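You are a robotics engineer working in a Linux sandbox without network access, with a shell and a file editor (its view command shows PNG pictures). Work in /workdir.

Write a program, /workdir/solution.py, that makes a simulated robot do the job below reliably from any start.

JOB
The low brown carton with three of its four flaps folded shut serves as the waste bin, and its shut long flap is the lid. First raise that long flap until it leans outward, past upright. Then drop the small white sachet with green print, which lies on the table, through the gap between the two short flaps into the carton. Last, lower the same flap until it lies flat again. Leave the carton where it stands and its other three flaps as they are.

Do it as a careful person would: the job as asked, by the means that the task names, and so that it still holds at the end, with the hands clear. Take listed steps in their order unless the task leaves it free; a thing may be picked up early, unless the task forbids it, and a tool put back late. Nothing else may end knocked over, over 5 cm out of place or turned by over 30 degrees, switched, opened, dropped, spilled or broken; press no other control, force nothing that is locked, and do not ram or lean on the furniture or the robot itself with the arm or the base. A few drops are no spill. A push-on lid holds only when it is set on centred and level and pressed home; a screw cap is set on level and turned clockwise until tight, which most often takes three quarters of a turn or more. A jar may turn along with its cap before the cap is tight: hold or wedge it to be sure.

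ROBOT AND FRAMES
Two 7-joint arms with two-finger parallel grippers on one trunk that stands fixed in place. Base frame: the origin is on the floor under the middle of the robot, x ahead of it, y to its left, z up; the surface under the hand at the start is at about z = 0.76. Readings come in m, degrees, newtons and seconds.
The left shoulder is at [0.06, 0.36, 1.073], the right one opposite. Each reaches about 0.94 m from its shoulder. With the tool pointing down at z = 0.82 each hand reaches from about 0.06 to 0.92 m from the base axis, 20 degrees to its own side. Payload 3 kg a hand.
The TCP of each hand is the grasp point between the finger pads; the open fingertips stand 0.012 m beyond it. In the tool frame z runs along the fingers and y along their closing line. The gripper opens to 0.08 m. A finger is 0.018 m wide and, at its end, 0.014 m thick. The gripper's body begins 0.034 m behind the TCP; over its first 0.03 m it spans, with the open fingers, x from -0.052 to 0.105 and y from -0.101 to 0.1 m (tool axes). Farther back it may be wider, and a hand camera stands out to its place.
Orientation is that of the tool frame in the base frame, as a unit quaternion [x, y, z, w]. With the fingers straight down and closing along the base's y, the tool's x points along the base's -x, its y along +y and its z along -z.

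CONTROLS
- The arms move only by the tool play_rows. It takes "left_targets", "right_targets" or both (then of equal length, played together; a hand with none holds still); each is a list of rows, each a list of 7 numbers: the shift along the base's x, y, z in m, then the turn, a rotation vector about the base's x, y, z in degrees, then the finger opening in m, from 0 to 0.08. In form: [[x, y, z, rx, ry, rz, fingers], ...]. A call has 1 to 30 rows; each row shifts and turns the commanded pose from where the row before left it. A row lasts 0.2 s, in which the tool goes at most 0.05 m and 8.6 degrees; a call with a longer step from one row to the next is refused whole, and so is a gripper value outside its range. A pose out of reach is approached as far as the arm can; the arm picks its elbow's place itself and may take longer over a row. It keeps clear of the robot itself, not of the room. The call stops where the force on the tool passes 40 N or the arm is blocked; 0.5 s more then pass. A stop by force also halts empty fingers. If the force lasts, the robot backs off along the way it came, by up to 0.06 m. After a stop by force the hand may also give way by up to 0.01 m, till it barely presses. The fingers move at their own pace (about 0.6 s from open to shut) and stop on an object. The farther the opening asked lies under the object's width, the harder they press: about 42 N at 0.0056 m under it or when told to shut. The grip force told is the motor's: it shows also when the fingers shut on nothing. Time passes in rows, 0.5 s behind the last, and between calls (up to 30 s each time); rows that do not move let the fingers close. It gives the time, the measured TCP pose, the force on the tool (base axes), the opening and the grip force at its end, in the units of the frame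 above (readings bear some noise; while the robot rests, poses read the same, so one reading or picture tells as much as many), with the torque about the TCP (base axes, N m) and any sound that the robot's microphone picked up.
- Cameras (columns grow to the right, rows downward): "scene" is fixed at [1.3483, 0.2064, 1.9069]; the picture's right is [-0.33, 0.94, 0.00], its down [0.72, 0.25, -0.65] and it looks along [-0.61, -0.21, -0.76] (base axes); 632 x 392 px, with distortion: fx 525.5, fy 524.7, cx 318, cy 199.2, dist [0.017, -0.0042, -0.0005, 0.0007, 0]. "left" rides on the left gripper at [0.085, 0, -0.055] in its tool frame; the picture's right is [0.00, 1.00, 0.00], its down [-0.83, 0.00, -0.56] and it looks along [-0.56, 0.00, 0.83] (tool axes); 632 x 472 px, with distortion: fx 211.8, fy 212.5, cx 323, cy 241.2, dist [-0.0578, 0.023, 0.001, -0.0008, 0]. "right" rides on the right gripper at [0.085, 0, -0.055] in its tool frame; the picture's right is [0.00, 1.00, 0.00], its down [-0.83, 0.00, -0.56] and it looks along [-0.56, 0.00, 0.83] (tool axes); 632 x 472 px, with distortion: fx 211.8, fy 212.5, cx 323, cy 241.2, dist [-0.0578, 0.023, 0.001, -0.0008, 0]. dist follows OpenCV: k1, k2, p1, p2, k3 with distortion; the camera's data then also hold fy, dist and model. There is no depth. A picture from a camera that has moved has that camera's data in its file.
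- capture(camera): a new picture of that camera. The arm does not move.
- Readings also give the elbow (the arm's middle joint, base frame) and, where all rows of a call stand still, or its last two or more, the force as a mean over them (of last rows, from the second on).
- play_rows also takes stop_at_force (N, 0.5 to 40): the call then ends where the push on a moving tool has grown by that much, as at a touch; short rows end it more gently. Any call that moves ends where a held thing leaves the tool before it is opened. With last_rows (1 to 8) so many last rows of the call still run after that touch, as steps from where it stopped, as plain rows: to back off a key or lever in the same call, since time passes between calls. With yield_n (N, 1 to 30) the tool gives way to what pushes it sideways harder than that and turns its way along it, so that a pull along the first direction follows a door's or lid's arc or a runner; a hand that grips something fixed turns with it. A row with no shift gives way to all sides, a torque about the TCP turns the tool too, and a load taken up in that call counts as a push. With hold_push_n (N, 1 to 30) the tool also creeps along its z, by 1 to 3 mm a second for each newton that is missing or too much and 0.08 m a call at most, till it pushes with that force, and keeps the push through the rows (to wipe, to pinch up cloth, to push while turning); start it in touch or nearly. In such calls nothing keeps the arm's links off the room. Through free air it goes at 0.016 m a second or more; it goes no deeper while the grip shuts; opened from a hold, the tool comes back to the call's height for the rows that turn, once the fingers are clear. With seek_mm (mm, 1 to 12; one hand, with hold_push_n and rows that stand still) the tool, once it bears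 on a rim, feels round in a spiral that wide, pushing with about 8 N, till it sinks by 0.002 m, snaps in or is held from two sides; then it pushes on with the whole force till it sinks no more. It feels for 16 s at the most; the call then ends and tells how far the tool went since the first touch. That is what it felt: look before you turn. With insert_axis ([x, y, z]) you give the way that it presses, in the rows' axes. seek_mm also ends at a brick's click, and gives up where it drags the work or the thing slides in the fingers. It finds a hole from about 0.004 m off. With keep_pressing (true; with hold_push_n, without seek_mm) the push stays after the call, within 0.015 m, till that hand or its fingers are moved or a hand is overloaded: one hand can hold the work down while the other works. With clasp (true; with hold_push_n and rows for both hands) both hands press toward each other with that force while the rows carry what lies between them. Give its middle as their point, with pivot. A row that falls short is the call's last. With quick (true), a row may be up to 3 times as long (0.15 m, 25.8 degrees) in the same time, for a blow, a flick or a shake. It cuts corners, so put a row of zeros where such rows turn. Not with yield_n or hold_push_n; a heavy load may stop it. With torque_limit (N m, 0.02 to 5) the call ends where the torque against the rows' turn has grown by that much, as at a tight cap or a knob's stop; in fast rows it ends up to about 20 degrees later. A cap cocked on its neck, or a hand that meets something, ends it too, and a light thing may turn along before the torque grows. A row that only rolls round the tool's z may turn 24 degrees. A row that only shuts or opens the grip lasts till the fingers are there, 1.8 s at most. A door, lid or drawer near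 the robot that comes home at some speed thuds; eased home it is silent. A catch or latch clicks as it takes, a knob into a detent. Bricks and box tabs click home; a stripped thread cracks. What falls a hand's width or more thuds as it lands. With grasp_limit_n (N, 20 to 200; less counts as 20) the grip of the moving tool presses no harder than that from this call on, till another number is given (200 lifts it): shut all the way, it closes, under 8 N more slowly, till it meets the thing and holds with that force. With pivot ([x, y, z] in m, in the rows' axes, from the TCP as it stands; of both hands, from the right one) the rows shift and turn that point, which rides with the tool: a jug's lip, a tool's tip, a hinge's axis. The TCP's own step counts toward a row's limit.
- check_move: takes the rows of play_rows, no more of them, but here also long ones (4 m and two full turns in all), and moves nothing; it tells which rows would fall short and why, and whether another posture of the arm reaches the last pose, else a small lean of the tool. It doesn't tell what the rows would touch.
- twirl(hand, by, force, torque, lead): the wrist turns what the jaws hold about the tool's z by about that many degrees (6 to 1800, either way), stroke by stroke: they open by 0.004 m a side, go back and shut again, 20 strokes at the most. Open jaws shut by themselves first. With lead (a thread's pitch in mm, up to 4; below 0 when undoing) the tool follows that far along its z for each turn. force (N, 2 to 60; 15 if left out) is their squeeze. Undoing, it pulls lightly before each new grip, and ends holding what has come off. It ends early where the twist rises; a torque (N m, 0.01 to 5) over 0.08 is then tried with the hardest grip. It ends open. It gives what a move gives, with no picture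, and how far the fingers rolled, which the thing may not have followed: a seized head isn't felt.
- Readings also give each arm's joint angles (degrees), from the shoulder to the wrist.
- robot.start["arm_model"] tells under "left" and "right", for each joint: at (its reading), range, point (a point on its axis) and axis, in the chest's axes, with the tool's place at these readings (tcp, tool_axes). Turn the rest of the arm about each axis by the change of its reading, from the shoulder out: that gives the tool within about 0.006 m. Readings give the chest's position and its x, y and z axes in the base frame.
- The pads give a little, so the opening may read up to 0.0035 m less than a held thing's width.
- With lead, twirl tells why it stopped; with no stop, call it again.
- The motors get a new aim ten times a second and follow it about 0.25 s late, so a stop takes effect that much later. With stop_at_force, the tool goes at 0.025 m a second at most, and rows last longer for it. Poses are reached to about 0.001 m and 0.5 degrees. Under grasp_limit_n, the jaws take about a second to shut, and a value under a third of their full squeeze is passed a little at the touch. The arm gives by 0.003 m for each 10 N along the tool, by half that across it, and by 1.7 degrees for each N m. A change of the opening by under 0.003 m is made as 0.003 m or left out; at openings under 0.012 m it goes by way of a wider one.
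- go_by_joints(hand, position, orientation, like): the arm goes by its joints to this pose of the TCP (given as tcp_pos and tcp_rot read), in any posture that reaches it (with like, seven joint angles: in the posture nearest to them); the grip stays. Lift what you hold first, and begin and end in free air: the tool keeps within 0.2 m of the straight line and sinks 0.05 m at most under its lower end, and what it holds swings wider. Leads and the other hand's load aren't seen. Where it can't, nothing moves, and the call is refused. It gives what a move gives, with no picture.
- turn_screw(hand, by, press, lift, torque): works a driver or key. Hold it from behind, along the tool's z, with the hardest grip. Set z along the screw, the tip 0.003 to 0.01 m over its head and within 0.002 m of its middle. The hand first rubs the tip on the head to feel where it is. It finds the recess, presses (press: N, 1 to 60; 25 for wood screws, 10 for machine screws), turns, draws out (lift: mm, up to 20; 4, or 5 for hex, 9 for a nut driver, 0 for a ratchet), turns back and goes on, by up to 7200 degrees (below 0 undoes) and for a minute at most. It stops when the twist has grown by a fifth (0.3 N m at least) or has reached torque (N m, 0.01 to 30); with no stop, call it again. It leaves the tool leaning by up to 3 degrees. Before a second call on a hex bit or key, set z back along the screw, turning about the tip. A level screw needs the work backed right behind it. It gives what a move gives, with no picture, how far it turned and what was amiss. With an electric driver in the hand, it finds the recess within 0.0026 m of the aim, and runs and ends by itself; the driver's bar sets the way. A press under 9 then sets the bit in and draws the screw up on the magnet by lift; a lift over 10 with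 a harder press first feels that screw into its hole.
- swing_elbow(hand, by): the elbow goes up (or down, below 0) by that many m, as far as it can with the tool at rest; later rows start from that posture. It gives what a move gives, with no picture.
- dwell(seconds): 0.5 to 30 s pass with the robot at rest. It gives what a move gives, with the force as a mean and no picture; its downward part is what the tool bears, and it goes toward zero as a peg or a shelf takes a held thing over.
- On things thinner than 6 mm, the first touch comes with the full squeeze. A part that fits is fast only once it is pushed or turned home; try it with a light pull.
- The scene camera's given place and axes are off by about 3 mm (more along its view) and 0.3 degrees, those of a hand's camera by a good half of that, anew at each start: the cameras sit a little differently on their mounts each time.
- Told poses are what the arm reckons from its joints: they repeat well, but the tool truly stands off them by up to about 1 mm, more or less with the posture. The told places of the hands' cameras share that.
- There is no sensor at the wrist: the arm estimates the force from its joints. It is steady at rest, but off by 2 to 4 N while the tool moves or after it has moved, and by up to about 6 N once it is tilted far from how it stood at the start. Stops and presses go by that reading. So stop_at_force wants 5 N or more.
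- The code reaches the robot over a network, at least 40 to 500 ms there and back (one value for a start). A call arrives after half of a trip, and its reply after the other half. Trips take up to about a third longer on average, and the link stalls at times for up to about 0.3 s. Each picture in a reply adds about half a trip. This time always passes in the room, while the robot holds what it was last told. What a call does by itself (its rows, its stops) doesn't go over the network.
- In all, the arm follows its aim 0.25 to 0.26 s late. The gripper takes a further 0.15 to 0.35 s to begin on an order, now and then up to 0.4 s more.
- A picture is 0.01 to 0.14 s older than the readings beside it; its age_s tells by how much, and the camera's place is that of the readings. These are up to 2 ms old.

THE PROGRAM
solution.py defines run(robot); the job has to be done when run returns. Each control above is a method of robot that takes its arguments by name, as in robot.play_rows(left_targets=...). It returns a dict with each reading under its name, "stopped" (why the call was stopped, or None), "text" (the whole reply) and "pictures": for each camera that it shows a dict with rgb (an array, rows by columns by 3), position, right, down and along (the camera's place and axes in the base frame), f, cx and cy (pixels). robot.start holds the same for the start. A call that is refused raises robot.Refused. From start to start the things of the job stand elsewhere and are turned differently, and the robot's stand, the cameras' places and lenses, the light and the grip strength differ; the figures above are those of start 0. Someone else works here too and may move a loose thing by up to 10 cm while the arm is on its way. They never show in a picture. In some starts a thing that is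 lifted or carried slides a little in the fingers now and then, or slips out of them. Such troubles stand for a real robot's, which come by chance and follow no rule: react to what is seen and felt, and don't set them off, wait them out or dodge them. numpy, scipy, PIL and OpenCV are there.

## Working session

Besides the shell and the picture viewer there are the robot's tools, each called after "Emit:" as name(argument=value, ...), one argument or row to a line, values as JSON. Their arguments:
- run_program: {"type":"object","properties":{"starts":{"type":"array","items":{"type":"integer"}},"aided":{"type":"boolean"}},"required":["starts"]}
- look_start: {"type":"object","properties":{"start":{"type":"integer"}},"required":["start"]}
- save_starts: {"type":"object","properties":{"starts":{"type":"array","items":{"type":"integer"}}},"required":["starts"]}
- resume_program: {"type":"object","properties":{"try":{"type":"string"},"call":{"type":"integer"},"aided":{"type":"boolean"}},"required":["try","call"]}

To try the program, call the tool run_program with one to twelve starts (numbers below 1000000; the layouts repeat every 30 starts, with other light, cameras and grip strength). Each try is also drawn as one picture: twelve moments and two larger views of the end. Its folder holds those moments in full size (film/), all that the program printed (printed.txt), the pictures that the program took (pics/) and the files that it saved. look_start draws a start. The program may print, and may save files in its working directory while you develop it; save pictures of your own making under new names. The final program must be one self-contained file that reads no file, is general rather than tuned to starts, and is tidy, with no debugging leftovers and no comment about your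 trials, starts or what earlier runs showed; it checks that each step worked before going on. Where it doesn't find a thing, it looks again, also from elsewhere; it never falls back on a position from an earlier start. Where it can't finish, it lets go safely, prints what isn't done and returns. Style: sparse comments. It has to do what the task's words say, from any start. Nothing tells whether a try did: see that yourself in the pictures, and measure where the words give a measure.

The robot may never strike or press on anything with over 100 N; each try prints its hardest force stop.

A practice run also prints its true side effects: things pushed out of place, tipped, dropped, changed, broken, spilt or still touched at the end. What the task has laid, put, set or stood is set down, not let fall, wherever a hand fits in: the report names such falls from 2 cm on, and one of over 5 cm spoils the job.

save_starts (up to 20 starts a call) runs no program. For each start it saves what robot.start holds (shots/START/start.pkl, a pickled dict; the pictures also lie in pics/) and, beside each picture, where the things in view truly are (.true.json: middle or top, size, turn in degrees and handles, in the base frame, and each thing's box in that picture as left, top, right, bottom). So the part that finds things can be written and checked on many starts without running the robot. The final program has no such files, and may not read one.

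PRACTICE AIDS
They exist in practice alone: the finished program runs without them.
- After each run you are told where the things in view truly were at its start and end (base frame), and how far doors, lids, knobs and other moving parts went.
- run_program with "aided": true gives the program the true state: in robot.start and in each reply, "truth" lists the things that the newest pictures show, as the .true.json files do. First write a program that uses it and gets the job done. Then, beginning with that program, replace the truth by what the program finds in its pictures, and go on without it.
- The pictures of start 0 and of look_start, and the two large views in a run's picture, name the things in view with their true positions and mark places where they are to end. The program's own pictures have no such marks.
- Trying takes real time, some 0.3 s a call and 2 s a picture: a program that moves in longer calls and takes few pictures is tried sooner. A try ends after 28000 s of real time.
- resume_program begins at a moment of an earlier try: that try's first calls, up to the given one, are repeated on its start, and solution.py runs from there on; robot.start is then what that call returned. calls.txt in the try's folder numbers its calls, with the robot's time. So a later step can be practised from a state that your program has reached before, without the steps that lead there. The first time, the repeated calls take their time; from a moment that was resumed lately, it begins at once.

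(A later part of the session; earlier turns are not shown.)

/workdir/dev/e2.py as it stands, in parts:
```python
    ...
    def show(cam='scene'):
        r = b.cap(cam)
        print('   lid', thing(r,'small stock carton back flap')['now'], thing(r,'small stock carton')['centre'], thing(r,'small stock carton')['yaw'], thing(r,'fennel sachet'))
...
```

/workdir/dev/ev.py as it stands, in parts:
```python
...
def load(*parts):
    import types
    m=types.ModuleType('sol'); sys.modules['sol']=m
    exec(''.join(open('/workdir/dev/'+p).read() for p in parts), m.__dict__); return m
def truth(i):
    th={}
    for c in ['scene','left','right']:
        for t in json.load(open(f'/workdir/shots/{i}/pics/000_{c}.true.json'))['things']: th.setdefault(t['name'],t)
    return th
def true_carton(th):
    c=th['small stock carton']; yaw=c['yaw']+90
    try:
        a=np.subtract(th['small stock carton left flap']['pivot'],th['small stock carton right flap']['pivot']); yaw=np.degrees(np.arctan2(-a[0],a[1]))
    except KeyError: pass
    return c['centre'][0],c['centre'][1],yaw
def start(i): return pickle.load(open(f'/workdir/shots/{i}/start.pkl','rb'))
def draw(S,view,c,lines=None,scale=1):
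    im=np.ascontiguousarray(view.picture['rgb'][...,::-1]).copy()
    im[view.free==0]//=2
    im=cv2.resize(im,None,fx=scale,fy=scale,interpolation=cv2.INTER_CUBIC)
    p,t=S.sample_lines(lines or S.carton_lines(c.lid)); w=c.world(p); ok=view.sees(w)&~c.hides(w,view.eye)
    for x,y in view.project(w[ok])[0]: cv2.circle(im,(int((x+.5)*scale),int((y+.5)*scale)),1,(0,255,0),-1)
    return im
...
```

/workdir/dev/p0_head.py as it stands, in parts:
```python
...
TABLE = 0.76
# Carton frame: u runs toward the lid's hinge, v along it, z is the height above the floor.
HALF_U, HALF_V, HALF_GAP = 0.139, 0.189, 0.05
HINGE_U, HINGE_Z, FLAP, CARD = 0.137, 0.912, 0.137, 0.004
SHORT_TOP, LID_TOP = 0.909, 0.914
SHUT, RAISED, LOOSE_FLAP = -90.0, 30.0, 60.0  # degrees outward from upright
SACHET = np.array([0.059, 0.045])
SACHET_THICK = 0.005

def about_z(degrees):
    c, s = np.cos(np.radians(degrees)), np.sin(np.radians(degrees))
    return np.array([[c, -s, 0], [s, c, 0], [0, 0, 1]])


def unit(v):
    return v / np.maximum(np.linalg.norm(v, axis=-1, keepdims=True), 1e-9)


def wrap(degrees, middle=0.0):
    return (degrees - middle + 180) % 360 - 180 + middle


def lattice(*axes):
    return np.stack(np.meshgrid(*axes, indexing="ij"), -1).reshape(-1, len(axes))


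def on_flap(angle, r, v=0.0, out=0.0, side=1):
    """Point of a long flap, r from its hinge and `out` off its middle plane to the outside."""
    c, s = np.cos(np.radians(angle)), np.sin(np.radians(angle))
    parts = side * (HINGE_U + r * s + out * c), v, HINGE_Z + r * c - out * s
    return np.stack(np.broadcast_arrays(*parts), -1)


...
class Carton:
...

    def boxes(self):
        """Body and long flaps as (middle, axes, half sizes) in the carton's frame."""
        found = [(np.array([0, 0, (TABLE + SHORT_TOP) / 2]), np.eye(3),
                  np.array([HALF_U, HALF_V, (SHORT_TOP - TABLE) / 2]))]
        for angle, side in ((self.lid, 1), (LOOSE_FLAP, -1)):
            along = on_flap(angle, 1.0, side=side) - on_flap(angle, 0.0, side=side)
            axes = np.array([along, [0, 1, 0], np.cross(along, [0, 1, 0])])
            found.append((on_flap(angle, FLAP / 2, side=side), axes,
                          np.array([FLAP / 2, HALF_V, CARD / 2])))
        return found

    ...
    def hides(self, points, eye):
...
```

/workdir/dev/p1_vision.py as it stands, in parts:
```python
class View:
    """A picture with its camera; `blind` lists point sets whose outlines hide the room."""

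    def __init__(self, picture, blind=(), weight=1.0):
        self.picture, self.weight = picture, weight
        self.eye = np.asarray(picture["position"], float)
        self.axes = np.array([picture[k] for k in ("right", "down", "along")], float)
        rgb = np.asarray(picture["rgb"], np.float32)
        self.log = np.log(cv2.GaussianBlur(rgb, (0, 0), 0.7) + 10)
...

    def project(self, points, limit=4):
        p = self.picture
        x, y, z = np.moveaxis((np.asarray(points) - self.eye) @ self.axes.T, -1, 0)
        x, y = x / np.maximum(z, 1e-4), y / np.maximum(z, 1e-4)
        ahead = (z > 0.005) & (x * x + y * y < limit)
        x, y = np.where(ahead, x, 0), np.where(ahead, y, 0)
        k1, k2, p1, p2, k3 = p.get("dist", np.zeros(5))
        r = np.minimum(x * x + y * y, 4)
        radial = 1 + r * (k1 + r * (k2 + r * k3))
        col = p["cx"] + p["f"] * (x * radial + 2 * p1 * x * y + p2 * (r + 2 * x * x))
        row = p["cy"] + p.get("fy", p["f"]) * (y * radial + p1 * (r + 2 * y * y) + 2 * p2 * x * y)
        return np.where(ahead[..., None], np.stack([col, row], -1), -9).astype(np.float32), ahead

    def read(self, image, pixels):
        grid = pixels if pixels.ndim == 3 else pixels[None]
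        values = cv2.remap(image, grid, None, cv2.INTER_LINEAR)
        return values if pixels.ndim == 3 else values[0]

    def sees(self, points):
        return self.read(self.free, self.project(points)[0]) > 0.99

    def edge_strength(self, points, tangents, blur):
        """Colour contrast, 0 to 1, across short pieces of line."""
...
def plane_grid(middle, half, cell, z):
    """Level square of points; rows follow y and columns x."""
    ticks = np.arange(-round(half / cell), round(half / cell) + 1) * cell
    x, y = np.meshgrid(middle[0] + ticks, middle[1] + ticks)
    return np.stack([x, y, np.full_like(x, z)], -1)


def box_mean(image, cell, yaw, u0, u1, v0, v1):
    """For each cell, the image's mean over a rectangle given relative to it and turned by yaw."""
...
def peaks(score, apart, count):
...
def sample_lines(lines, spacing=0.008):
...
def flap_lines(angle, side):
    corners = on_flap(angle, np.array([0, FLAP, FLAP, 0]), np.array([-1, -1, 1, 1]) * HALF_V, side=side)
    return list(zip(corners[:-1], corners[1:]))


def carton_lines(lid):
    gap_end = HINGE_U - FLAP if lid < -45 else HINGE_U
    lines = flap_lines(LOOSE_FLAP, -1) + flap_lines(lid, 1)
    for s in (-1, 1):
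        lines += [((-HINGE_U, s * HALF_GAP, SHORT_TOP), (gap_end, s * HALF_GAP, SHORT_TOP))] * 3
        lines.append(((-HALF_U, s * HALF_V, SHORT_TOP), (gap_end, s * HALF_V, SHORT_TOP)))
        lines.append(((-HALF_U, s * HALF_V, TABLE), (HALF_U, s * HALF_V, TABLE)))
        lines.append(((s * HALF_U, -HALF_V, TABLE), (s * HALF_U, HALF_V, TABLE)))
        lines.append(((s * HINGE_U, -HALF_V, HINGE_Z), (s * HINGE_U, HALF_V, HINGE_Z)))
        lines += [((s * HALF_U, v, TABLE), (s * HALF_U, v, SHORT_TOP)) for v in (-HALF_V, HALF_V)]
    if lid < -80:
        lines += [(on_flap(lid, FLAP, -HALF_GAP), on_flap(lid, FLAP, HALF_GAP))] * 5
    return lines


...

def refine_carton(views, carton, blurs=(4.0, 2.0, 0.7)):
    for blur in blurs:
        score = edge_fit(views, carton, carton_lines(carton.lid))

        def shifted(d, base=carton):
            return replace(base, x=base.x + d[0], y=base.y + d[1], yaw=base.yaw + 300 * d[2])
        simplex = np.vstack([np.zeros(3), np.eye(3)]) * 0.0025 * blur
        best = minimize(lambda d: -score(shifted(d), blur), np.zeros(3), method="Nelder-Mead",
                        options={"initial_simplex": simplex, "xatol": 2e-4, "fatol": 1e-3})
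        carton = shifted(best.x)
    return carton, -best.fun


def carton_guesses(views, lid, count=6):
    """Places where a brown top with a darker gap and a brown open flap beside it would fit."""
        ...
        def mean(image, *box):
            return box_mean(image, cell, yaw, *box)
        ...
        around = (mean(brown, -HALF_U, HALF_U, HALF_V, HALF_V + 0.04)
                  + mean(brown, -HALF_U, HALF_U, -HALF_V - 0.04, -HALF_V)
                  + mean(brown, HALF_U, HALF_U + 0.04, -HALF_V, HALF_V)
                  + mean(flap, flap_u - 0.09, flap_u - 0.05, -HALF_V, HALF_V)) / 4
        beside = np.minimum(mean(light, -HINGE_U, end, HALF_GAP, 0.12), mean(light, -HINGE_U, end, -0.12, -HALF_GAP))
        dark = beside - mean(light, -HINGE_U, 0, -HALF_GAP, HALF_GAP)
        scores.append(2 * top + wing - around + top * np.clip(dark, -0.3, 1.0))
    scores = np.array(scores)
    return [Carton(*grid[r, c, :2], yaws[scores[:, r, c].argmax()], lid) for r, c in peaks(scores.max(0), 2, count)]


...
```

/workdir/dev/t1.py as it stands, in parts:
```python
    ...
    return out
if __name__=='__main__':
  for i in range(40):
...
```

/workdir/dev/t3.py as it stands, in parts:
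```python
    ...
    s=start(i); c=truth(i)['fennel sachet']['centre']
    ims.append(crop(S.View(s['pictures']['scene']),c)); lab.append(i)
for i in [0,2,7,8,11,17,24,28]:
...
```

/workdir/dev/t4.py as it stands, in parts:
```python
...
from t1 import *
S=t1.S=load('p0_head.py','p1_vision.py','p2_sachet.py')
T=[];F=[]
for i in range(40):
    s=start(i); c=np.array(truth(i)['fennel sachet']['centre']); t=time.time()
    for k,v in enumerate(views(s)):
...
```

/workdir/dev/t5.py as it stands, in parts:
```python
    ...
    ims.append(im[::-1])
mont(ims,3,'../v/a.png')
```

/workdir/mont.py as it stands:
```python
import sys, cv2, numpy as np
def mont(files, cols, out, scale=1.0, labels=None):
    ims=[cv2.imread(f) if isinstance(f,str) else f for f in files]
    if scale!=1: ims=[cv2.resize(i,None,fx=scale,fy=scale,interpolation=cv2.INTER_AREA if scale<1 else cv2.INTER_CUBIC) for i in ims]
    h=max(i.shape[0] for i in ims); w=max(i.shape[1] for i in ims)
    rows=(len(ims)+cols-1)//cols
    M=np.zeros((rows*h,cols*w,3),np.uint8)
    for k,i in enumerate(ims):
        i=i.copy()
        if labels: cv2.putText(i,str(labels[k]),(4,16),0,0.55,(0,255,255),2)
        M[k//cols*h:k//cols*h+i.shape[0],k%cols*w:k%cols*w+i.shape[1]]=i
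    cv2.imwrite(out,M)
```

View /workdir/v/a.png

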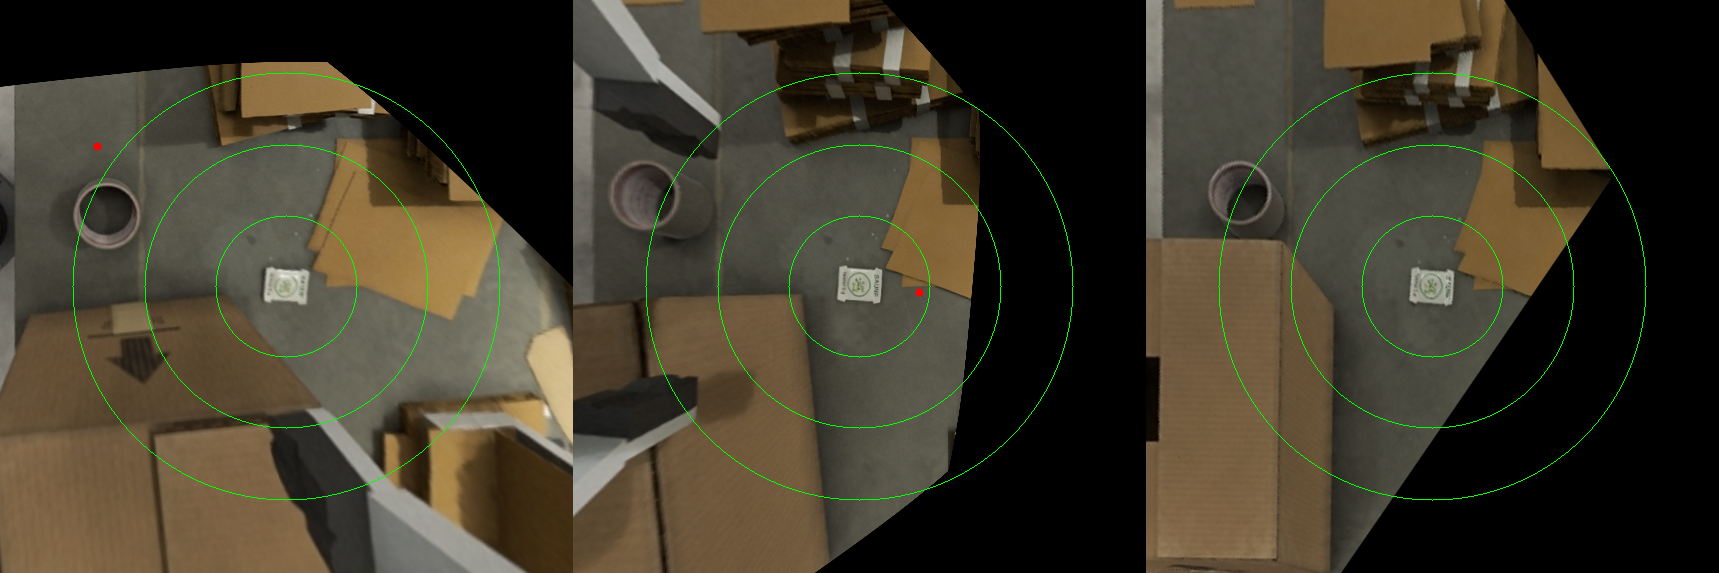

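```bash
cd /workdir/dev && python3 - <<'E'
import re
s=open('p1_vision.py').read()
a=s.index('class View:'); b=s.index('    def project(')
s=s[:a]+'''def neutral_warmth(picture):
    """Red-to-blue ratio (log) of grey things, which is the camera's colour cast."""
    log = np.log(cv2.GaussianBlur(np.asarray(picture["rgb"], np.float32), (0, 0), 1.2) + 10)
    return np.percentile(log[..., 0] - log[..., 2], 12)


class View:
    """A picture with its camera; `blind` lists point sets whose outlines hide the room."""

    def __init__(self, picture, neutral, blind=()):
        self.picture = picture
        self.eye = np.asarray(picture["position"], float)
        self.axes = np.array([picture[k] for k in ("right", "down", "along")], float)
        self.log = np.log(cv2.GaussianBlur(np.asarray(picture["rgb"], np.float32), (0, 0), 0.7) + 10)
        self.warmth = cv2.GaussianBlur(self.log[..., 0] - self.log[..., 2], (0, 0), 1.0) - np.float32(neutral)
        self.brown = np.clip((self.warmth - 0.2) / 0.15, 0, 1)
        self.free = np.zeros_like(self.warmth)
        self.free[2:-2, 2:-2] = 1
        for points in blind:
            pixels, ahead = self.project(points, limit=12)
            if ahead.sum() > 2:
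                cv2.fillConvexPoly(self.free, cv2.convexHull(pixels[ahead].astype(np.int32)), 0)
        self.slopes = {}

'''+s[b:]
s=s.replace("np.array([-1, -1, 1, 1]) * HALF_V, side=side)","np.array([-1, -1, 1, 1]) * HALF_FLAP, side=side)")
a=s.index('def carton_lines'); b=s.index('def refine_carton')
s=s[:a]+'''def gap_lines(lid):
    end = HINGE_U - FLAP if lid < -45 else HINGE_U
    lines = [((-HINGE_U, v, SHORT_TOP), (end, v, SHORT_TOP)) for v in (-HALF_GAP, HALF_GAP)]
    if lid < -80:
        lines.append((on_flap(lid, FLAP, -HALF_GAP), on_flap(lid, FLAP, HALF_GAP)))
    return lines


def carton_lines(lid):
    lines = flap_lines(LOOSE_FLAP, -1) + flap_lines(lid, 1) + 3 * gap_lines(lid)
    for s in (-1, 1):
        lines.append(((-HALF_U, s * HALF_V, SHORT_TOP), (HALF_U, s * HALF_V, SHORT_TOP)))
        lines.append(((-HALF_U, s * HALF_V, TABLE), (HALF_U, s * HALF_V, TABLE)))
        lines.append(((s * HALF_U, -HALF_V, TABLE), (s * HALF_U, HALF_V, TABLE)))
        lines.append(((s * HINGE_U, -HALF_V, HINGE_Z), (s * HINGE_U, HALF_V, HINGE_Z)))
        lines += [((s * HALF_U, v, TABLE), (s * HALF_U, v, SHORT_TOP)) for v in (-HALF_V, HALF_V)]
    return lines


def edge_fit(views, carton, lines):
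    """Function that tells how well the lines visible at `carton` match edges at a nearby pose."""
    points, tangents = sample_lines(lines)
    world = carton.world(points)
    shown = []
    for view in views:
        seen = view.sees(world) & ~carton.hides(world, view.eye)
        if seen.any():
            shown.append((view, seen, (0.3 + np.linalg.norm(world[seen] - view.eye, axis=1)) ** -2))
    total = sum(weight.sum() for _, _, weight in shown) + 2

    def score(pose, blur):
        p, t = pose.world(points), tangents @ about_z(pose.yaw).T
        return sum(weight @ view.edge_strength(p[seen], t[seen], blur) for view, seen, weight in shown) / total
    return score


'''+s[b:]
a=s.index('    return [Carton(*grid[r, c, :2]')
s=s[:a]+'''    return [(Carton(*grid[row, col, :2], yaws[scores[:, row, col].argmax()], lid), scores[:, row, col].max())
            for row, col in peaks(scores.max(0), 2, count)]


def lid_angle(views, carton):
    """Angle at which the lid's outline and brown face match the pictures best."""
    angles, scores = np.arange(SHUT, LOOSE_FLAP + 1, 1.5), []
    r, v = lattice(np.linspace(0.04, FLAP - 0.015, 4), np.linspace(-0.17, 0.17, 9)).T
    for angle in angles:
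        trial = replace(carton, lid=angle)
        face = trial.world(on_flap(angle, r, v))
        brown = [view.read(view.brown, view.project(face)[0])[view.sees(face)] for view in views]
        brown = np.concatenate([[1.0], *brown]).mean()
        scores.append(edge_fit(views, trial, flap_lines(angle, 1))(trial, 2.0) + 0.3 * brown)
    return angles[np.argmax(scores)]


def find_carton(views, lid):
    """The best matching carton, or None."""
    guesses = carton_guesses(views, lid)
    fits = []
    for guess, colour in guesses:
        if colour > guesses[0][1] - 0.6:
            carton, edges = refine_carton(views, guess)
            fits.append((edges + 0.3 * colour, colour, edges, carton))
    _, colour, edges, carton = max(fits, key=lambda fit: fit[0])
    return carton if colour > 2.0 and edges > 0.38 else None


def track_carton(views, carton):
    """The carton's pose corrected by close pictures, or None if it no longer matches them."""
    moved, edges = refine_carton(views, carton, blurs=(3.0, 1.5, 0.7))
    if edges < 0.36 or np.hypot(moved.x - carton.x, moved.y - carton.y) > 0.015:
        return None
    return moved


'''
open('p1_vision.py','w').write(s)
s=open('p0_head.py').read()
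s=s.replace("HALF_U, HALF_V, HALF_GAP = 0.139, 0.189, 0.05","HALF_U, HALF_V, HALF_GAP, HALF_FLAP = 0.139, 0.189, 0.05, 0.187")
s=s.replace('''    def boxes(self):''','''    def covers(self, point, margin=0.0):
        u, v, _ = self.local(point)
        return abs(u) < HALF_U + margin and abs(v) < HALF_V + margin

    def shows_through_gap(self, point, eye):
        p, eye = self.local(point), self.local(eye)
        u, v, _ = p + (eye - p) * (SHORT_TOP - p[2]) / (eye[2] - p[2])
        return abs(v) < HALF_GAP and -HINGE_U < u < (HINGE_U if self.lid > -45 else 0)

    def boxes(self):''')
s=s.replace('''def about_z(''','''class Trouble(Exception):
    """A step did not go as planned."""


def about_z(''')
open('p0_head.py','w').write(s)
E
cat > p2_sachet.py <<'E'
@dataclass(frozen=True)
class Sachet:
    at: np.ndarray  # under its middle, on what it lies on
    yaw: float  # of its long side
    score: float
    inside: bool = False


def pale_patches(view, middle, half, floor, cell):
    """Pale rectangles of the sachet's size with green print that lie at height `floor`, with their warmth."""
    grid = plane_grid(middle, half, cell, floor + SACHET_THICK)
    pixels = view.project(grid)[0]
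    free = view.read(view.free, pixels) > 0.99
    if not free.any():
        return
    red, green, blue = np.moveaxis(view.read(view.log, pixels), -1, 0)
    pale, tint = np.where(free, blue, np.median(blue[free])), green - (red + blue) / 2
    warmth = view.read(view.warmth, pixels)
    a, b, m = SACHET[0] / 2, SACHET[1] / 2 - 0.001, cell / 2
    rims = [((a - 0.01, a - m, m - b, b - m), (a + m, a + 0.01, -b, b)),
            ((m - a, 0.01 - a, m - b, b - m), (-a - 0.01, -a - m, -b, b)),
            ((m - a, a - m, b - 0.008, b - m), (-a, a, b + m, b + 0.01)),
            ((m - a, a - m, m - b, 0.008 - b), (-a, a, -b - 0.01, -b - m))]
    yaws, scores = np.arange(0, 180, 2500 * cell), []
    for yaw in yaws:
        steps = np.array([box_mean(pale, cell, yaw, *i) - box_mean(pale, cell, yaw, *o) for i, o in rims])
        whole = box_mean(free, cell, yaw, -a, a, -b, b) > 0.9
        scores.append(np.where(whole, (steps.min(0) + steps.mean(0)) / 2, -1))
    scores = np.array(scores)
    for row, col in peaks(scores.max(0), round(0.03 / cell), 12):
        contrast, yaw = scores[:, row, col].max(), yaws[scores[:, row, col].argmax()]
        if contrast < 0.2:
            return
        u, v, _ = np.abs(np.moveaxis((grid - grid[row, col]) @ about_z(yaw), -1, 0))
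        paper, core = (u < a - 0.004) & (v < b - 0.004), np.hypot(u, v) < 0.011
        around = (u < a + 0.01) & (v < b + 0.01) & ((u > a + 0.002) | (v > b + 0.003))
        filled = np.percentile(pale[paper], 10) - np.percentile(pale[around], 80)
        if tint[core].mean() - np.percentile(tint[paper], 20) > 0.012:
            yield Sachet(np.array([*grid[row, col, :2], floor]), yaw, contrast + filled), warmth[paper].mean()


def spot_sachet(view, carton, middle, half, cell):
    """The sachet on the table, on top of the carton or seen inside it; None if it doesn't show."""
    found = []
    for sachet, warmth in pale_patches(view, middle, half, TABLE, cell):
        if carton.covers(sachet.at):
            if carton.shows_through_gap(sachet.at, view.eye):
                found.append(replace(sachet, inside=True))
        elif warmth < 0.25 and not carton.hides(sachet.at[None] + [0, 0, SACHET_THICK], view.eye)[0]:
            found.append(sachet)
    if np.hypot(middle[0] - carton.x, middle[1] - carton.y) < half + HALF_V:
        for sachet, warmth in pale_patches(view, (carton.x, carton.y), 0.26, SHORT_TOP, max(cell, 0.002)):
            if warmth < 0.25 and carton.covers(sachet.at, 0.005) and not carton.shows_through_gap(sachet.at, view.eye):
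                found.append(sachet)
    return max((s for s in found if s.score > 0.42), key=lambda s: s.score, default=None)


class Clutter:
    """Where the table round the sachet is not bare."""

    def __init__(self, views, carton, middle, half=0.45, cell=0.005):
        grid = plane_grid(middle, half, cell, TABLE)
        near = np.linalg.norm(grid[..., :2] - middle[:2], axis=-1)
        seen = bare = np.zeros(near.shape, bool)
        for view in views:
            pixels = view.project(grid)[0]
            shown = view.sees(grid) & ~carton.hides(grid.reshape(-1, 3), view.eye).reshape(near.shape)
            light, warmth = view.read(view.log[..., 1], pixels), view.read(view.warmth, pixels)
            table = shown & (warmth < 0.2) & (near < 0.25)
            if table.sum() > 200:
                light, warmth = light - np.median(light[table]), warmth - np.median(warmth[table])
                seen, bare = seen | shown, bare | (shown & (np.abs(warmth) < 0.07) & (np.abs(light + 0.15) < 0.4))
        taken = (seen & ~bare & (near > 0.05)).astype(np.uint8)
        taken = cv2.morphologyEx(taken, cv2.MORPH_OPEN, np.ones((2, 2), np.uint8))
        self.room = cv2.distanceTransform(1 - taken, cv2.DIST_L2, 5) * cell
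        self.corner, self.cell = grid[0, 0, :2], cell

    def distance(self, points):
        index = np.clip(np.round((points[..., :2] - self.corner) / self.cell).astype(int), 0, len(self.room) - 1)
        return self.room[index[..., 1], index[..., 0]]


E
cat > p3_arm.py <<'E'
# A pose is [x, y, z, lean about x, lean about y, yaw]: the downward tool is yawed, then leant.
DOWN = np.diag([-1.0, 1.0, -1.0])
OPEN, TIP = 0.08, 0.012
STRETCH_LIMIT = 0.714  # shoulder to wrist
HAND_BOXES = [((-0.024, 0.024), (-0.103, 0.103), (-0.126, -0.034)),
              ((-0.052, -0.024), (-0.018, 0.018), (-0.079, -0.043)),
              ((-0.035, 0.035), (-0.095, 0.095), (-0.155, -0.108)),
              ((0.03, 0.08), (-0.005, 0.005), (-0.095, -0.065)),
              ((0.075, 0.112), (-0.015, 0.015), (-0.082, -0.046))]


def box_points(box, spacing=0.013):
    points = lattice(*(np.linspace(lo, hi, int(np.ceil((hi - lo) / spacing)) + 1) for lo, hi in box))
    return points[(np.isclose(points, np.min(box, 1)) | np.isclose(points, np.max(box, 1))).any(1)]


HAND_POINTS = np.vstack([box_points(box) for box in HAND_BOXES]
                        + [[0.045, 0, -0.105] @ about_z(a) for a in range(0, 360, 15)])


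def finger_points(opening, side):
    sections = ((TIP, 0, 0.014), (-0.005, 0, 0.016), (-0.02, 0.006, 0.024), (-0.034, 0.006, 0.027))
    return np.vstack([lattice([-0.01, 0.01], side * (opening / 2 + np.array([inner, outer])), [z])
                      for z, inner, outer in sections])


def tool_axes(poses):
    poses = np.asarray(poses, float)
    lean = Rotation.from_rotvec(poses[..., [3, 4, 5]] * [1, 1, 0], degrees=True)
    turn = Rotation.from_rotvec(poses[..., [3, 4, 5]] * [0, 0, 1], degrees=True)
    return (lean * turn).as_matrix() @ DOWN


def make_pose(at, yaw, tilt=0.0, toward=0.0, point=(0, 0, 0)):
    """Pose that puts a point of the tool at `at`, the fingers pointing `tilt` degrees toward a heading."""
    pose = np.array([*at, *(about_z(toward) @ [0, -tilt, 0])[:2], yaw], float)
    pose[:3] -= tool_axes(pose) @ point
    return pose


def shifted(pose, by):
    return pose + np.array([*by, 0, 0, 0])


def backed(pose, distance):
    return shifted(pose, -distance * tool_axes(pose)[:, 2])


def in_base(poses, points):
    poses = np.asarray(poses, float)
    return poses[..., None, :3] + points @ np.swapaxes(tool_axes(poses), -1, -2)


def densify(poses, step, turn=8.0):
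    path = [poses[0]]
    for a, b in zip(poses[:-1], poses[1:]):
        angle = np.linalg.norm(b[3:5] - a[3:5]) + abs(b[5] - a[5])
        count = max(int(np.ceil(max(np.linalg.norm(b[:3] - a[:3]) / step, angle / turn))), 1)
        path.extend(np.linspace(a, b, count + 1)[1:])
    return np.array(path)


class Arm:
    def __init__(self, robot, name):
        self.robot, self.name, self.side = robot, name, 1 if name == "left" else -1
        model = robot.start["arm_model"][name]
        joints = np.array(model["point"])
        self.shoulder = joints[0] + robot.start["chest position"]
        self.upper, self.fore = np.linalg.norm(joints[3] - joints[0]), np.linalg.norm(joints[4] - joints[3])
        hand = (np.array(model["tcp"]) - joints[4]) @ np.transpose(model["tool_axes"])
        self.offset, self.length = np.hypot(hand[0], hand[1]), hand[2]
        self.roll_range = model["range"][6]
        self.rest = make_pose([0.42, self.side * 0.42, 1.22], -self.side * 90)
        self.aim = OPEN
        self.note(robot.start)

    def note(self, reply):
        axes = Rotation.from_quat(reply[f"{self.name}_tcp_rot"])
        z = axes.as_matrix()[:, 2]
        lean = unit(np.array([z[1], -z[0], 0])) * np.arctan2(np.hypot(z[0], z[1]), -z[2])
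        level = (Rotation.from_rotvec(-lean) * axes).as_matrix() @ DOWN
        yaw = np.degrees(np.arctan2(level[1, 0], level[0, 0]))
        self.pose = self.unwound(np.array([*reply[f"{self.name}_tcp_pos"], *np.degrees(lean[:2]), yaw]))
        self.opening = reply[f"{self.name}_opening"]

    def heading(self, poses):
        return np.degrees(np.arctan2(poses[..., 1] - self.shoulder[1], poses[..., 0] - self.shoulder[0]))

    def unwound(self, poses):
        """The same poses with their yaw in the range of the last joint."""
        poses = np.array(poses, float)
        poses[..., 5] = wrap(poses[..., 5], self.heading(poses) + self.side * np.mean(self.roll_range))
        return poses

    def posture(self, poses):
        """Elbow, wrist and the wrist's way to the tool axis, with the elbow up."""
        z = tool_axes(poses)[..., 2]
        back = poses[:, :3] - self.length * z
        aim = back - self.shoulder
        for _ in range(4):
            out = unit(aim - z * np.sum(aim * z, -1, keepdims=True))
            wrist = back - self.offset * out
            line = unit(wrist - self.shoulder)
            span = np.minimum(np.linalg.norm(wrist - self.shoulder, axis=-1, keepdims=True), self.upper + self.fore)
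            along = (span ** 2 + self.upper ** 2 - self.fore ** 2) / (2 * span)
            up = unit([0, 0, 1] - line * line[:, 2:])
            elbow = self.shoulder + along * line + np.sqrt(np.maximum(self.upper ** 2 - along ** 2, 0)) * up
            forward = unit(wrist - elbow)
            root = elbow + 0.0825 * unit(up - forward * np.sum(up * forward, -1, keepdims=True))
            aim = back - root
        return elbow, root, wrist, out

    def stretch(self, poses):
        """Shoulder-to-wrist distance of each pose; infinite where the last joint would be at its stop."""
        _, _, wrist, out = self.posture(poses)
        local = np.einsum("ni,nij->nj", out, tool_axes(poses))
        roll = self.side * wrap(-np.degrees(np.arctan2(local[:, 1], -local[:, 0])), poses[:, 5] - self.heading(poses))
        inside = (roll > self.roll_range[0] + 12) & (roll < self.roll_range[1] - 12)
        return np.where(inside, np.linalg.norm(wrist - self.shoulder, axis=-1), np.inf)

    def links(self, poses):
        """Middles and radii of balls that stand for wrist and forearm."""
        _, root, wrist, out = self.posture(poses)
        z = tool_axes(poses)[..., 2]
        inward, rear = self.side * np.cross(z, out), root - wrist
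        balls = [(poses[:, :3] - d * z, 0.046) for d in (0.14, 0.17, 0.21, 0.25)]
        balls += [(wrist + 0.045 * out, 0.048)]
        balls += [(wrist + k * rear + d * inward, radius) for k, d, radius in (
            (0, 0, 0.053), (0, 0.04, 0.055), (0, 0.075, 0.055), (0.15, 0.09, 0.04), (0.3, 0.08, 0.04),
            (0.45, 0.05, 0.05), (0.6, 0, 0.06), (0.8, 0, 0.06), (1, 0, 0.06))]
        return np.stack([middle for middle, _ in balls], 1), np.array([radius for _, radius in balls])

    def link_clearance(self, poses, carton):
        middles, radii = self.links(poses)
        return (carton.distance(middles) - radii).min(-1)

    def body_clearance(self, poses, carton):
        return np.minimum(self.link_clearance(poses, carton), carton.distance(in_base(poses, HAND_POINTS)).min(-1))

    def finger_clearance(self, poses, carton, opening=OPEN):
        points = np.vstack([finger_points(opening, -1), finger_points(opening, 1)])
        return carton.distance(in_base(poses, points)).min(-1)

    def clearance(self, poses, carton):
        return np.minimum(self.body_clearance(poses, carton), self.finger_clearance(poses, carton, self.opening))

    def outlines(self, camera):
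        """Point sets round the parts of this arm that may stand in a camera's view."""
        parts = [finger_points(self.opening, side) * [1.15, 1, 1] for side in (-1, 1)]
        if camera == self.name:
            return [in_base(self.pose, p) for p in parts + [box_points(HAND_BOXES[0])]]
        parts = [in_base(self.pose, p) for p in parts + [lattice(*box) for box in HAND_BOXES]]
        middles, radii = self.links(self.pose[None])
        ball = unit(lattice(*[[-1, 0, 1]] * 3))
        balls = [m + r * ball for m, r in zip(middles[0], radii)]
        balls += [self.posture(self.pose[None])[0][0] + 0.07 * ball, self.shoulder + 0.07 * ball]
        return parts + [np.vstack(pair) for pair in zip(balls[:-1], balls[1:])]

    def play(self, poses, step=0.04, **options):
        """Follows the poses; returns why the robot stopped, or None."""
        path = densify([self.pose, *poses], step)
        axes = Rotation.from_matrix(tool_axes(path))
        rows = np.column_stack([np.diff(path[:, :3], axis=0), (axes[1:] * axes[:-1].inv()).as_rotvec(degrees=True),
                                np.full(len(path) - 1, self.aim)])
        for first in range(0, len(rows), 30):
            reply = self.robot.play_rows(**{f"{self.name}_targets": rows[first:first + 30].tolist()}, **options)
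            self.note(reply)
            if reply["stopped"]:
                return reply["stopped"]
        return None

    def move(self, poses, step=0.04, **options):
        stopped = self.play(poses, step, **options)
        if stopped:
            raise Trouble(stopped)
        if np.linalg.norm(self.pose[:3] - poses[-1][:3]) > 0.006:
            raise Trouble(f"the {self.name} hand fell short")

    def jaws(self, opening):
        self.aim = opening
        self.note(self.robot.play_rows(**{f"{self.name}_targets": [[0, 0, 0, 0, 0, 0, opening]]}, grasp_limit_n=20))

    def holds(self):
        return self.aim < OPEN and self.opening > 0.002

    def route(self, goal, carton):
        """Shortest of some ways to the goal that stay in reach, clear of the carton and above the clutter."""
        ends = np.array([self.pose, goal])
        needed = min(0.035, self.clearance(ends, carton).min() - 0.003)
        lowest = min(TABLE + 0.14, ends[:, 2].min() - 0.003)
        longest = max(0.705, *(np.minimum(self.stretch(ends), 0.72) + 0.002))
        ways = [[goal]]
        for height, inward in lattice([0.92, 0.98, 1.04, 1.1, 1.16, 1.24], [0, 0.04, 0.1, 0.2]):
            vias = []
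            for end in ends:
                via = shifted(end, inward * unit((self.shoulder - end[:3]) * [1, 1, 0]))
                via[2] = max(via[2], height)
                vias.append(via)
            ways += [[vias[0], goal], [vias[1], goal], [*vias, goal]]
        ways.sort(key=lambda way: np.linalg.norm(np.diff([self.pose, *way], axis=0)[:, :3], axis=1).sum())
        for way in ways:
            path = densify([self.pose, *way], 0.015)
            low = path[path[:, 2] < TABLE + 0.14, None, :2]
            if ((np.linalg.norm(low - ends[:, :2], axis=-1).min(-1, initial=1) < 0.08).all()
                    and path[:, 2].min() > lowest and self.stretch(path[1:]).max() < longest
                    and self.clearance(path, carton).min() > needed):
                return way
        raise Trouble(f"no clear way for the {self.name} hand")

    def travel(self, goal, carton):
        goal = self.unwound(goal)
        way = self.route(goal, carton)
        for pose in way[:-1]:
            self.move([pose])
        self.move([goal])


E
cat > t6.py <<'E'
from ev import *
import re
S=load('p0_head.py','p1_vision.py','p2_sachet.py','p3_arm.py')
class R: pass
def arms(s):
    r=R(); r.start=s; return [S.Arm(r,h) for h in ('left','right')]
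def views(s):
    A=arms(s); return [S.View(s['pictures'][c],S.neutral_warmth(s['pictures'][c]),[o for a in A for o in a.outlines(c)]) for c in ('scene','left','right')]
if __name__=='__main__':
    A=arms(start(0)); a=A[1]; print(a.shoulder,a.upper,a.fore,a.offset,a.length)
    for a,p,J in [(A[1],S.make_pose([0.6425,-0.0675,0.9175],96,40,6),[1.0,25.3,23.7,117.2,-93.1,18.2,9.6]),(A[1],S.make_pose([0.816,-0.0493,1.0449],96,40,6),[-0.4,39.8,30.2,82.1,-55.3,31.7,-38.3]),(A[0],S.make_pose([0.801,0.1418,0.7742],-185),[18.9,65.2,-4.1,59.4,4.4,55.4,-170.0]),(A[1],S.make_pose([0.8103,-0.0494,1.0303],96,5,6),[16.6,64.6,24.1,25.9,-24,85.4,-69])]:
        P=p[None]; e,root,w,out=a.posture(P); local=np.einsum("ni,nij->nj", out, S.tool_axes(P))
        span=np.sqrt(a.upper**2+a.fore**2+2*a.upper*a.fore*np.cos(np.radians(J[3]-26.76)))
        print(a.stretch(P),span, a.side*S.wrap(-np.degrees(np.arctan2(local[:,1],-local[:,0])),P[:,5]-a.heading(P)),J[6], a.link_clearance(P,S.Carton(0.6,-0.072,6)), a.side*np.cross(S.tool_axes(P)[...,2],out))
    ims=[]
    for i in range(40):
        s=start(i); t=time.time(); vs=views(s); tc=true_carton(truth(i)); g=S.carton_guesses(vs,-90)
        c=S.find_carton(vs,-90); sa=S.spot_sachet(vs[0],c,(0.55,0.0),0.85,0.004); ts=np.array(truth(i)['fennel sachet']['centre'])
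        print(i,np.round([1000*(c.x-tc[0]),1000*(c.y-tc[1]),c.yaw-tc[2]],1),'col %.2f %.2f'%(g[0][1],g[-1][1]),'edge %.2f'%S.edge_fit(vs,c,S.carton_lines(-90))(c,0.7),S.lid_angle(vs,c),np.round(1000*(sa.at-ts)[:2]),sa.yaw,'%.2f %.1fs'%(sa.score,time.time()-t))
        if i in (10,14,8): 
            cl=S.Clutter(vs,c,sa.at); ims+=[draw(S,vs[0],c),draw(S,vs[1],c),cv2.resize(np.dstack([np.clip(cl.room*2000,0,255).astype(np.uint8)[::-1]]*3),None,fx=2.4,fy=2.4)]
    mont(ims,3,'../v/a.png')
E
python3 t6.py
```

```text
[ 0.06   -0.3599  1.0729] 0.32655422214388835 0.3927818860385494 0.08798037153714908 0.20702742000000002
[0.508] 0.5088666689677811 [9.012] 9.6 [0.0518] [[-0.7361 -0.2349 -0.6349]]
[0.6293] 0.6378125095814372 [-52.0566] -38.3 [0.1603] [[-0.5509  0.7351 -0.3952]]
[0.6906] 0.6906307633826322 [-168.5849] -170.0 [0.0122] [[-0.2826 -0.9592 -0.    ]]
[0.7241] 0.7193160221367928 [-73.1191] -69 [0.1829] [[-0.3877  0.9214 -0.0253]]
0 [-0.1  0.1  0. ] col 3.62 2.91 edge 0.56 -87.0 [-3. -6.] 0.0 1.04 7.5s
1 [-0.  -3.6 -0.8] col 3.38 2.98 edge 0.54 -88.5 [-3. -8.] 170.0 1.06 7.4s
2 [ 1.4 -2.1 -0.2] col 3.42 2.88 edge 0.61 -88.5 [-1.  0.] 170.0 1.06 7.6s
3 [2.7 0.9 0.3] col 3.44 2.95 edge 0.57 -88.5 [-9.  4.] 170.0 1.05 7.2s
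4 [-0.5  0.1 -0.3] col 3.33 2.86 edge 0.60 -87.0 [-3.  4.] 0.0 1.02 7.2s
5 [1.2 0.9 0.6] col 3.24 2.82 edge 0.50 -85.5 [1. 6.] 0.0 0.91 7.2s
6 [ 0.5 -2.2  0.2] col 3.45 2.87 edge 0.55 -88.5 [-3.  2.] 0.0 1.14 7.5s
7 [ 0.1 -1.4  0.1] col 3.49 2.99 edge 0.58 -88.5 [ 5. -6.] 0.0 1.07 7.4s
8 [ 0.3 -2.2  0. ] col 3.38 2.91 edge 0.57 -88.5 [-1. -2.] 0.0 1.10 7.3s
9 [ 1.9 -1.5 -0.2] col 3.45 2.94 edge 0.60 -88.5 [-3.  0.] 0.0 1.05 7.3s
10 [0.2 0.5 0. ] col 3.18 2.78 edge 0.60 -88.5 [-3. -2.] 0.0 1.04 7.6s
11 [-0.5 -0.9  0.1] col 3.48 2.99 edge 0.61 -88.5 [-3.  2.] 170.0 1.07 7.0s
12 [ 1.4 -1.  -0. ] col 3.13 2.79 edge 0.56 -87.0 [-3. -2.] 0.0 1.02 7.0s
13 [-1.5  0.9  0. ] col 3.16 2.74 edge 0.50 -90.0 [-3.  6.] 0.0 1.02 7.0s
14 [ 2.8  1.4 -0.1] col 3.53 2.97 edge 0.53 -90.0 [ 1. -6.] 0.0 1.07 7.4s
15 [ 0.9 -0.8  0.1] col 3.30 2.85 edge 0.59 -88.5 [-3. -2.] 170.0 1.00 7.7s
16 [ 1.9 -1.3 -0.7] col 3.48 3.01 edge 0.51 -90.0 [ 3. -6.] 170.0 1.03 7.0s
17 [ 2.5 -2.5 -0.5] col 3.65 3.08 edge 0.57 -88.5 [1. 2.] 40.0 1.01 7.5s
18 [ 1.7  0.5 -0.1] col 3.29 2.87 edge 0.58 -90.0 [5. 2.] 170.0 1.19 7.3s
19 [-0.1  1.  -0. ] col 3.32 2.87 edge 0.58 -88.5 [-3.  4.] 0.0 1.10 7.6s
20 [-0.7  0.6  0.1] col 3.26 2.77 edge 0.55 -87.0 [-7. -4.] 170.0 1.06 7.4s
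21 [1.2 1.2 0.2] col 3.43 2.99 edge 0.57 -88.5 [-7.  2.] 0.0 1.04 7.7s
22 [ 1.3 -1.  -0.4] col 3.40 2.90 edge 0.54 -90.0 [9. 0.] 170.0 1.03 7.6s
23 [ 2.6 -0.6 -0.3] col 3.36 2.91 edge 0.58 -88.5 [ 5. -4.] 0.0 1.04 7.2s
24 [ 1.3 -1.3 -0.1] col 3.29 2.85 edge 0.63 -88.5 [3. 0.] 0.0 1.08 7.2s
25 [ 2.8  3.6 -0. ] col 3.38 2.93 edge 0.58 -87.0 [-3.  8.] 0.0 1.11 7.0s
26 [ 1.5  0.4 -0. ] col 3.30 2.81 edge 0.53 -85.5 [ 5. -2.] 0.0 0.98 6.8s
27 [-0.  -0.1  0. ] col 3.42 2.94 edge 0.52 -87.0 [-3.  0.] 0.0 1.13 7.0s
28 [-0.2 -2.8 -0.4] col 3.51 2.94 edge 0.59 -87.0 [-3. -6.] 0.0 1.09 6.7s
29 [ 1.4  2.5 -0. ] col 3.15 2.76 edge 0.57 -88.5 [5. 4.] 170.0 1.01 6.2s
30 [ 2.4  0.1 -0.1] col 3.55 2.97 edge 0.58 -87.0 [-7.  2.] 170.0 0.99 6.3s
31 [ 1.3 -2.4  0.1] col 3.48 2.96 edge 0.61 -88.5 [9. 0.] 0.0 1.07 6.5s
32 [-0.6 -2.6 -0. ] col 3.37 2.91 edge 0.58 -87.0 [-5. -4.] 0.0 1.01 6.8s
33 [0.5 1.8 0.1] col 3.42 2.97 edge 0.56 -88.5 [-5. -8.] 0.0 1.08 6.5s
34 [1.6 0.7 0.1] col 3.49 2.95 edge 0.59 -88.5 [-3.  0.] 0.0 1.03 6.4s
35 [ 0.7  0.5 -0.1] col 3.41 2.87 edge 0.50 -90.0 [-7. -6.] 0.0 1.04 6.3s
36 [0.6 0.6 0.2] col 3.44 2.96 edge 0.59 -88.5 [ 1. -2.] 0.0 1.07 6.2s
37 [-0.5 -0.2 -0.3] col 3.19 2.82 edge 0.56 -88.5 [1. 2.] 170.0 0.93 6.2s
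38 [0.7 0.7 0.4] col 3.18 2.74 edge 0.57 -90.0 [-5. -2.] 170.0 1.04 6.5s
39 [ 3.6 -0.6  0.1] col 3.36 2.84 edge 0.63 -88.5 [1. 0.] 0.0 1.06 6.4s
```

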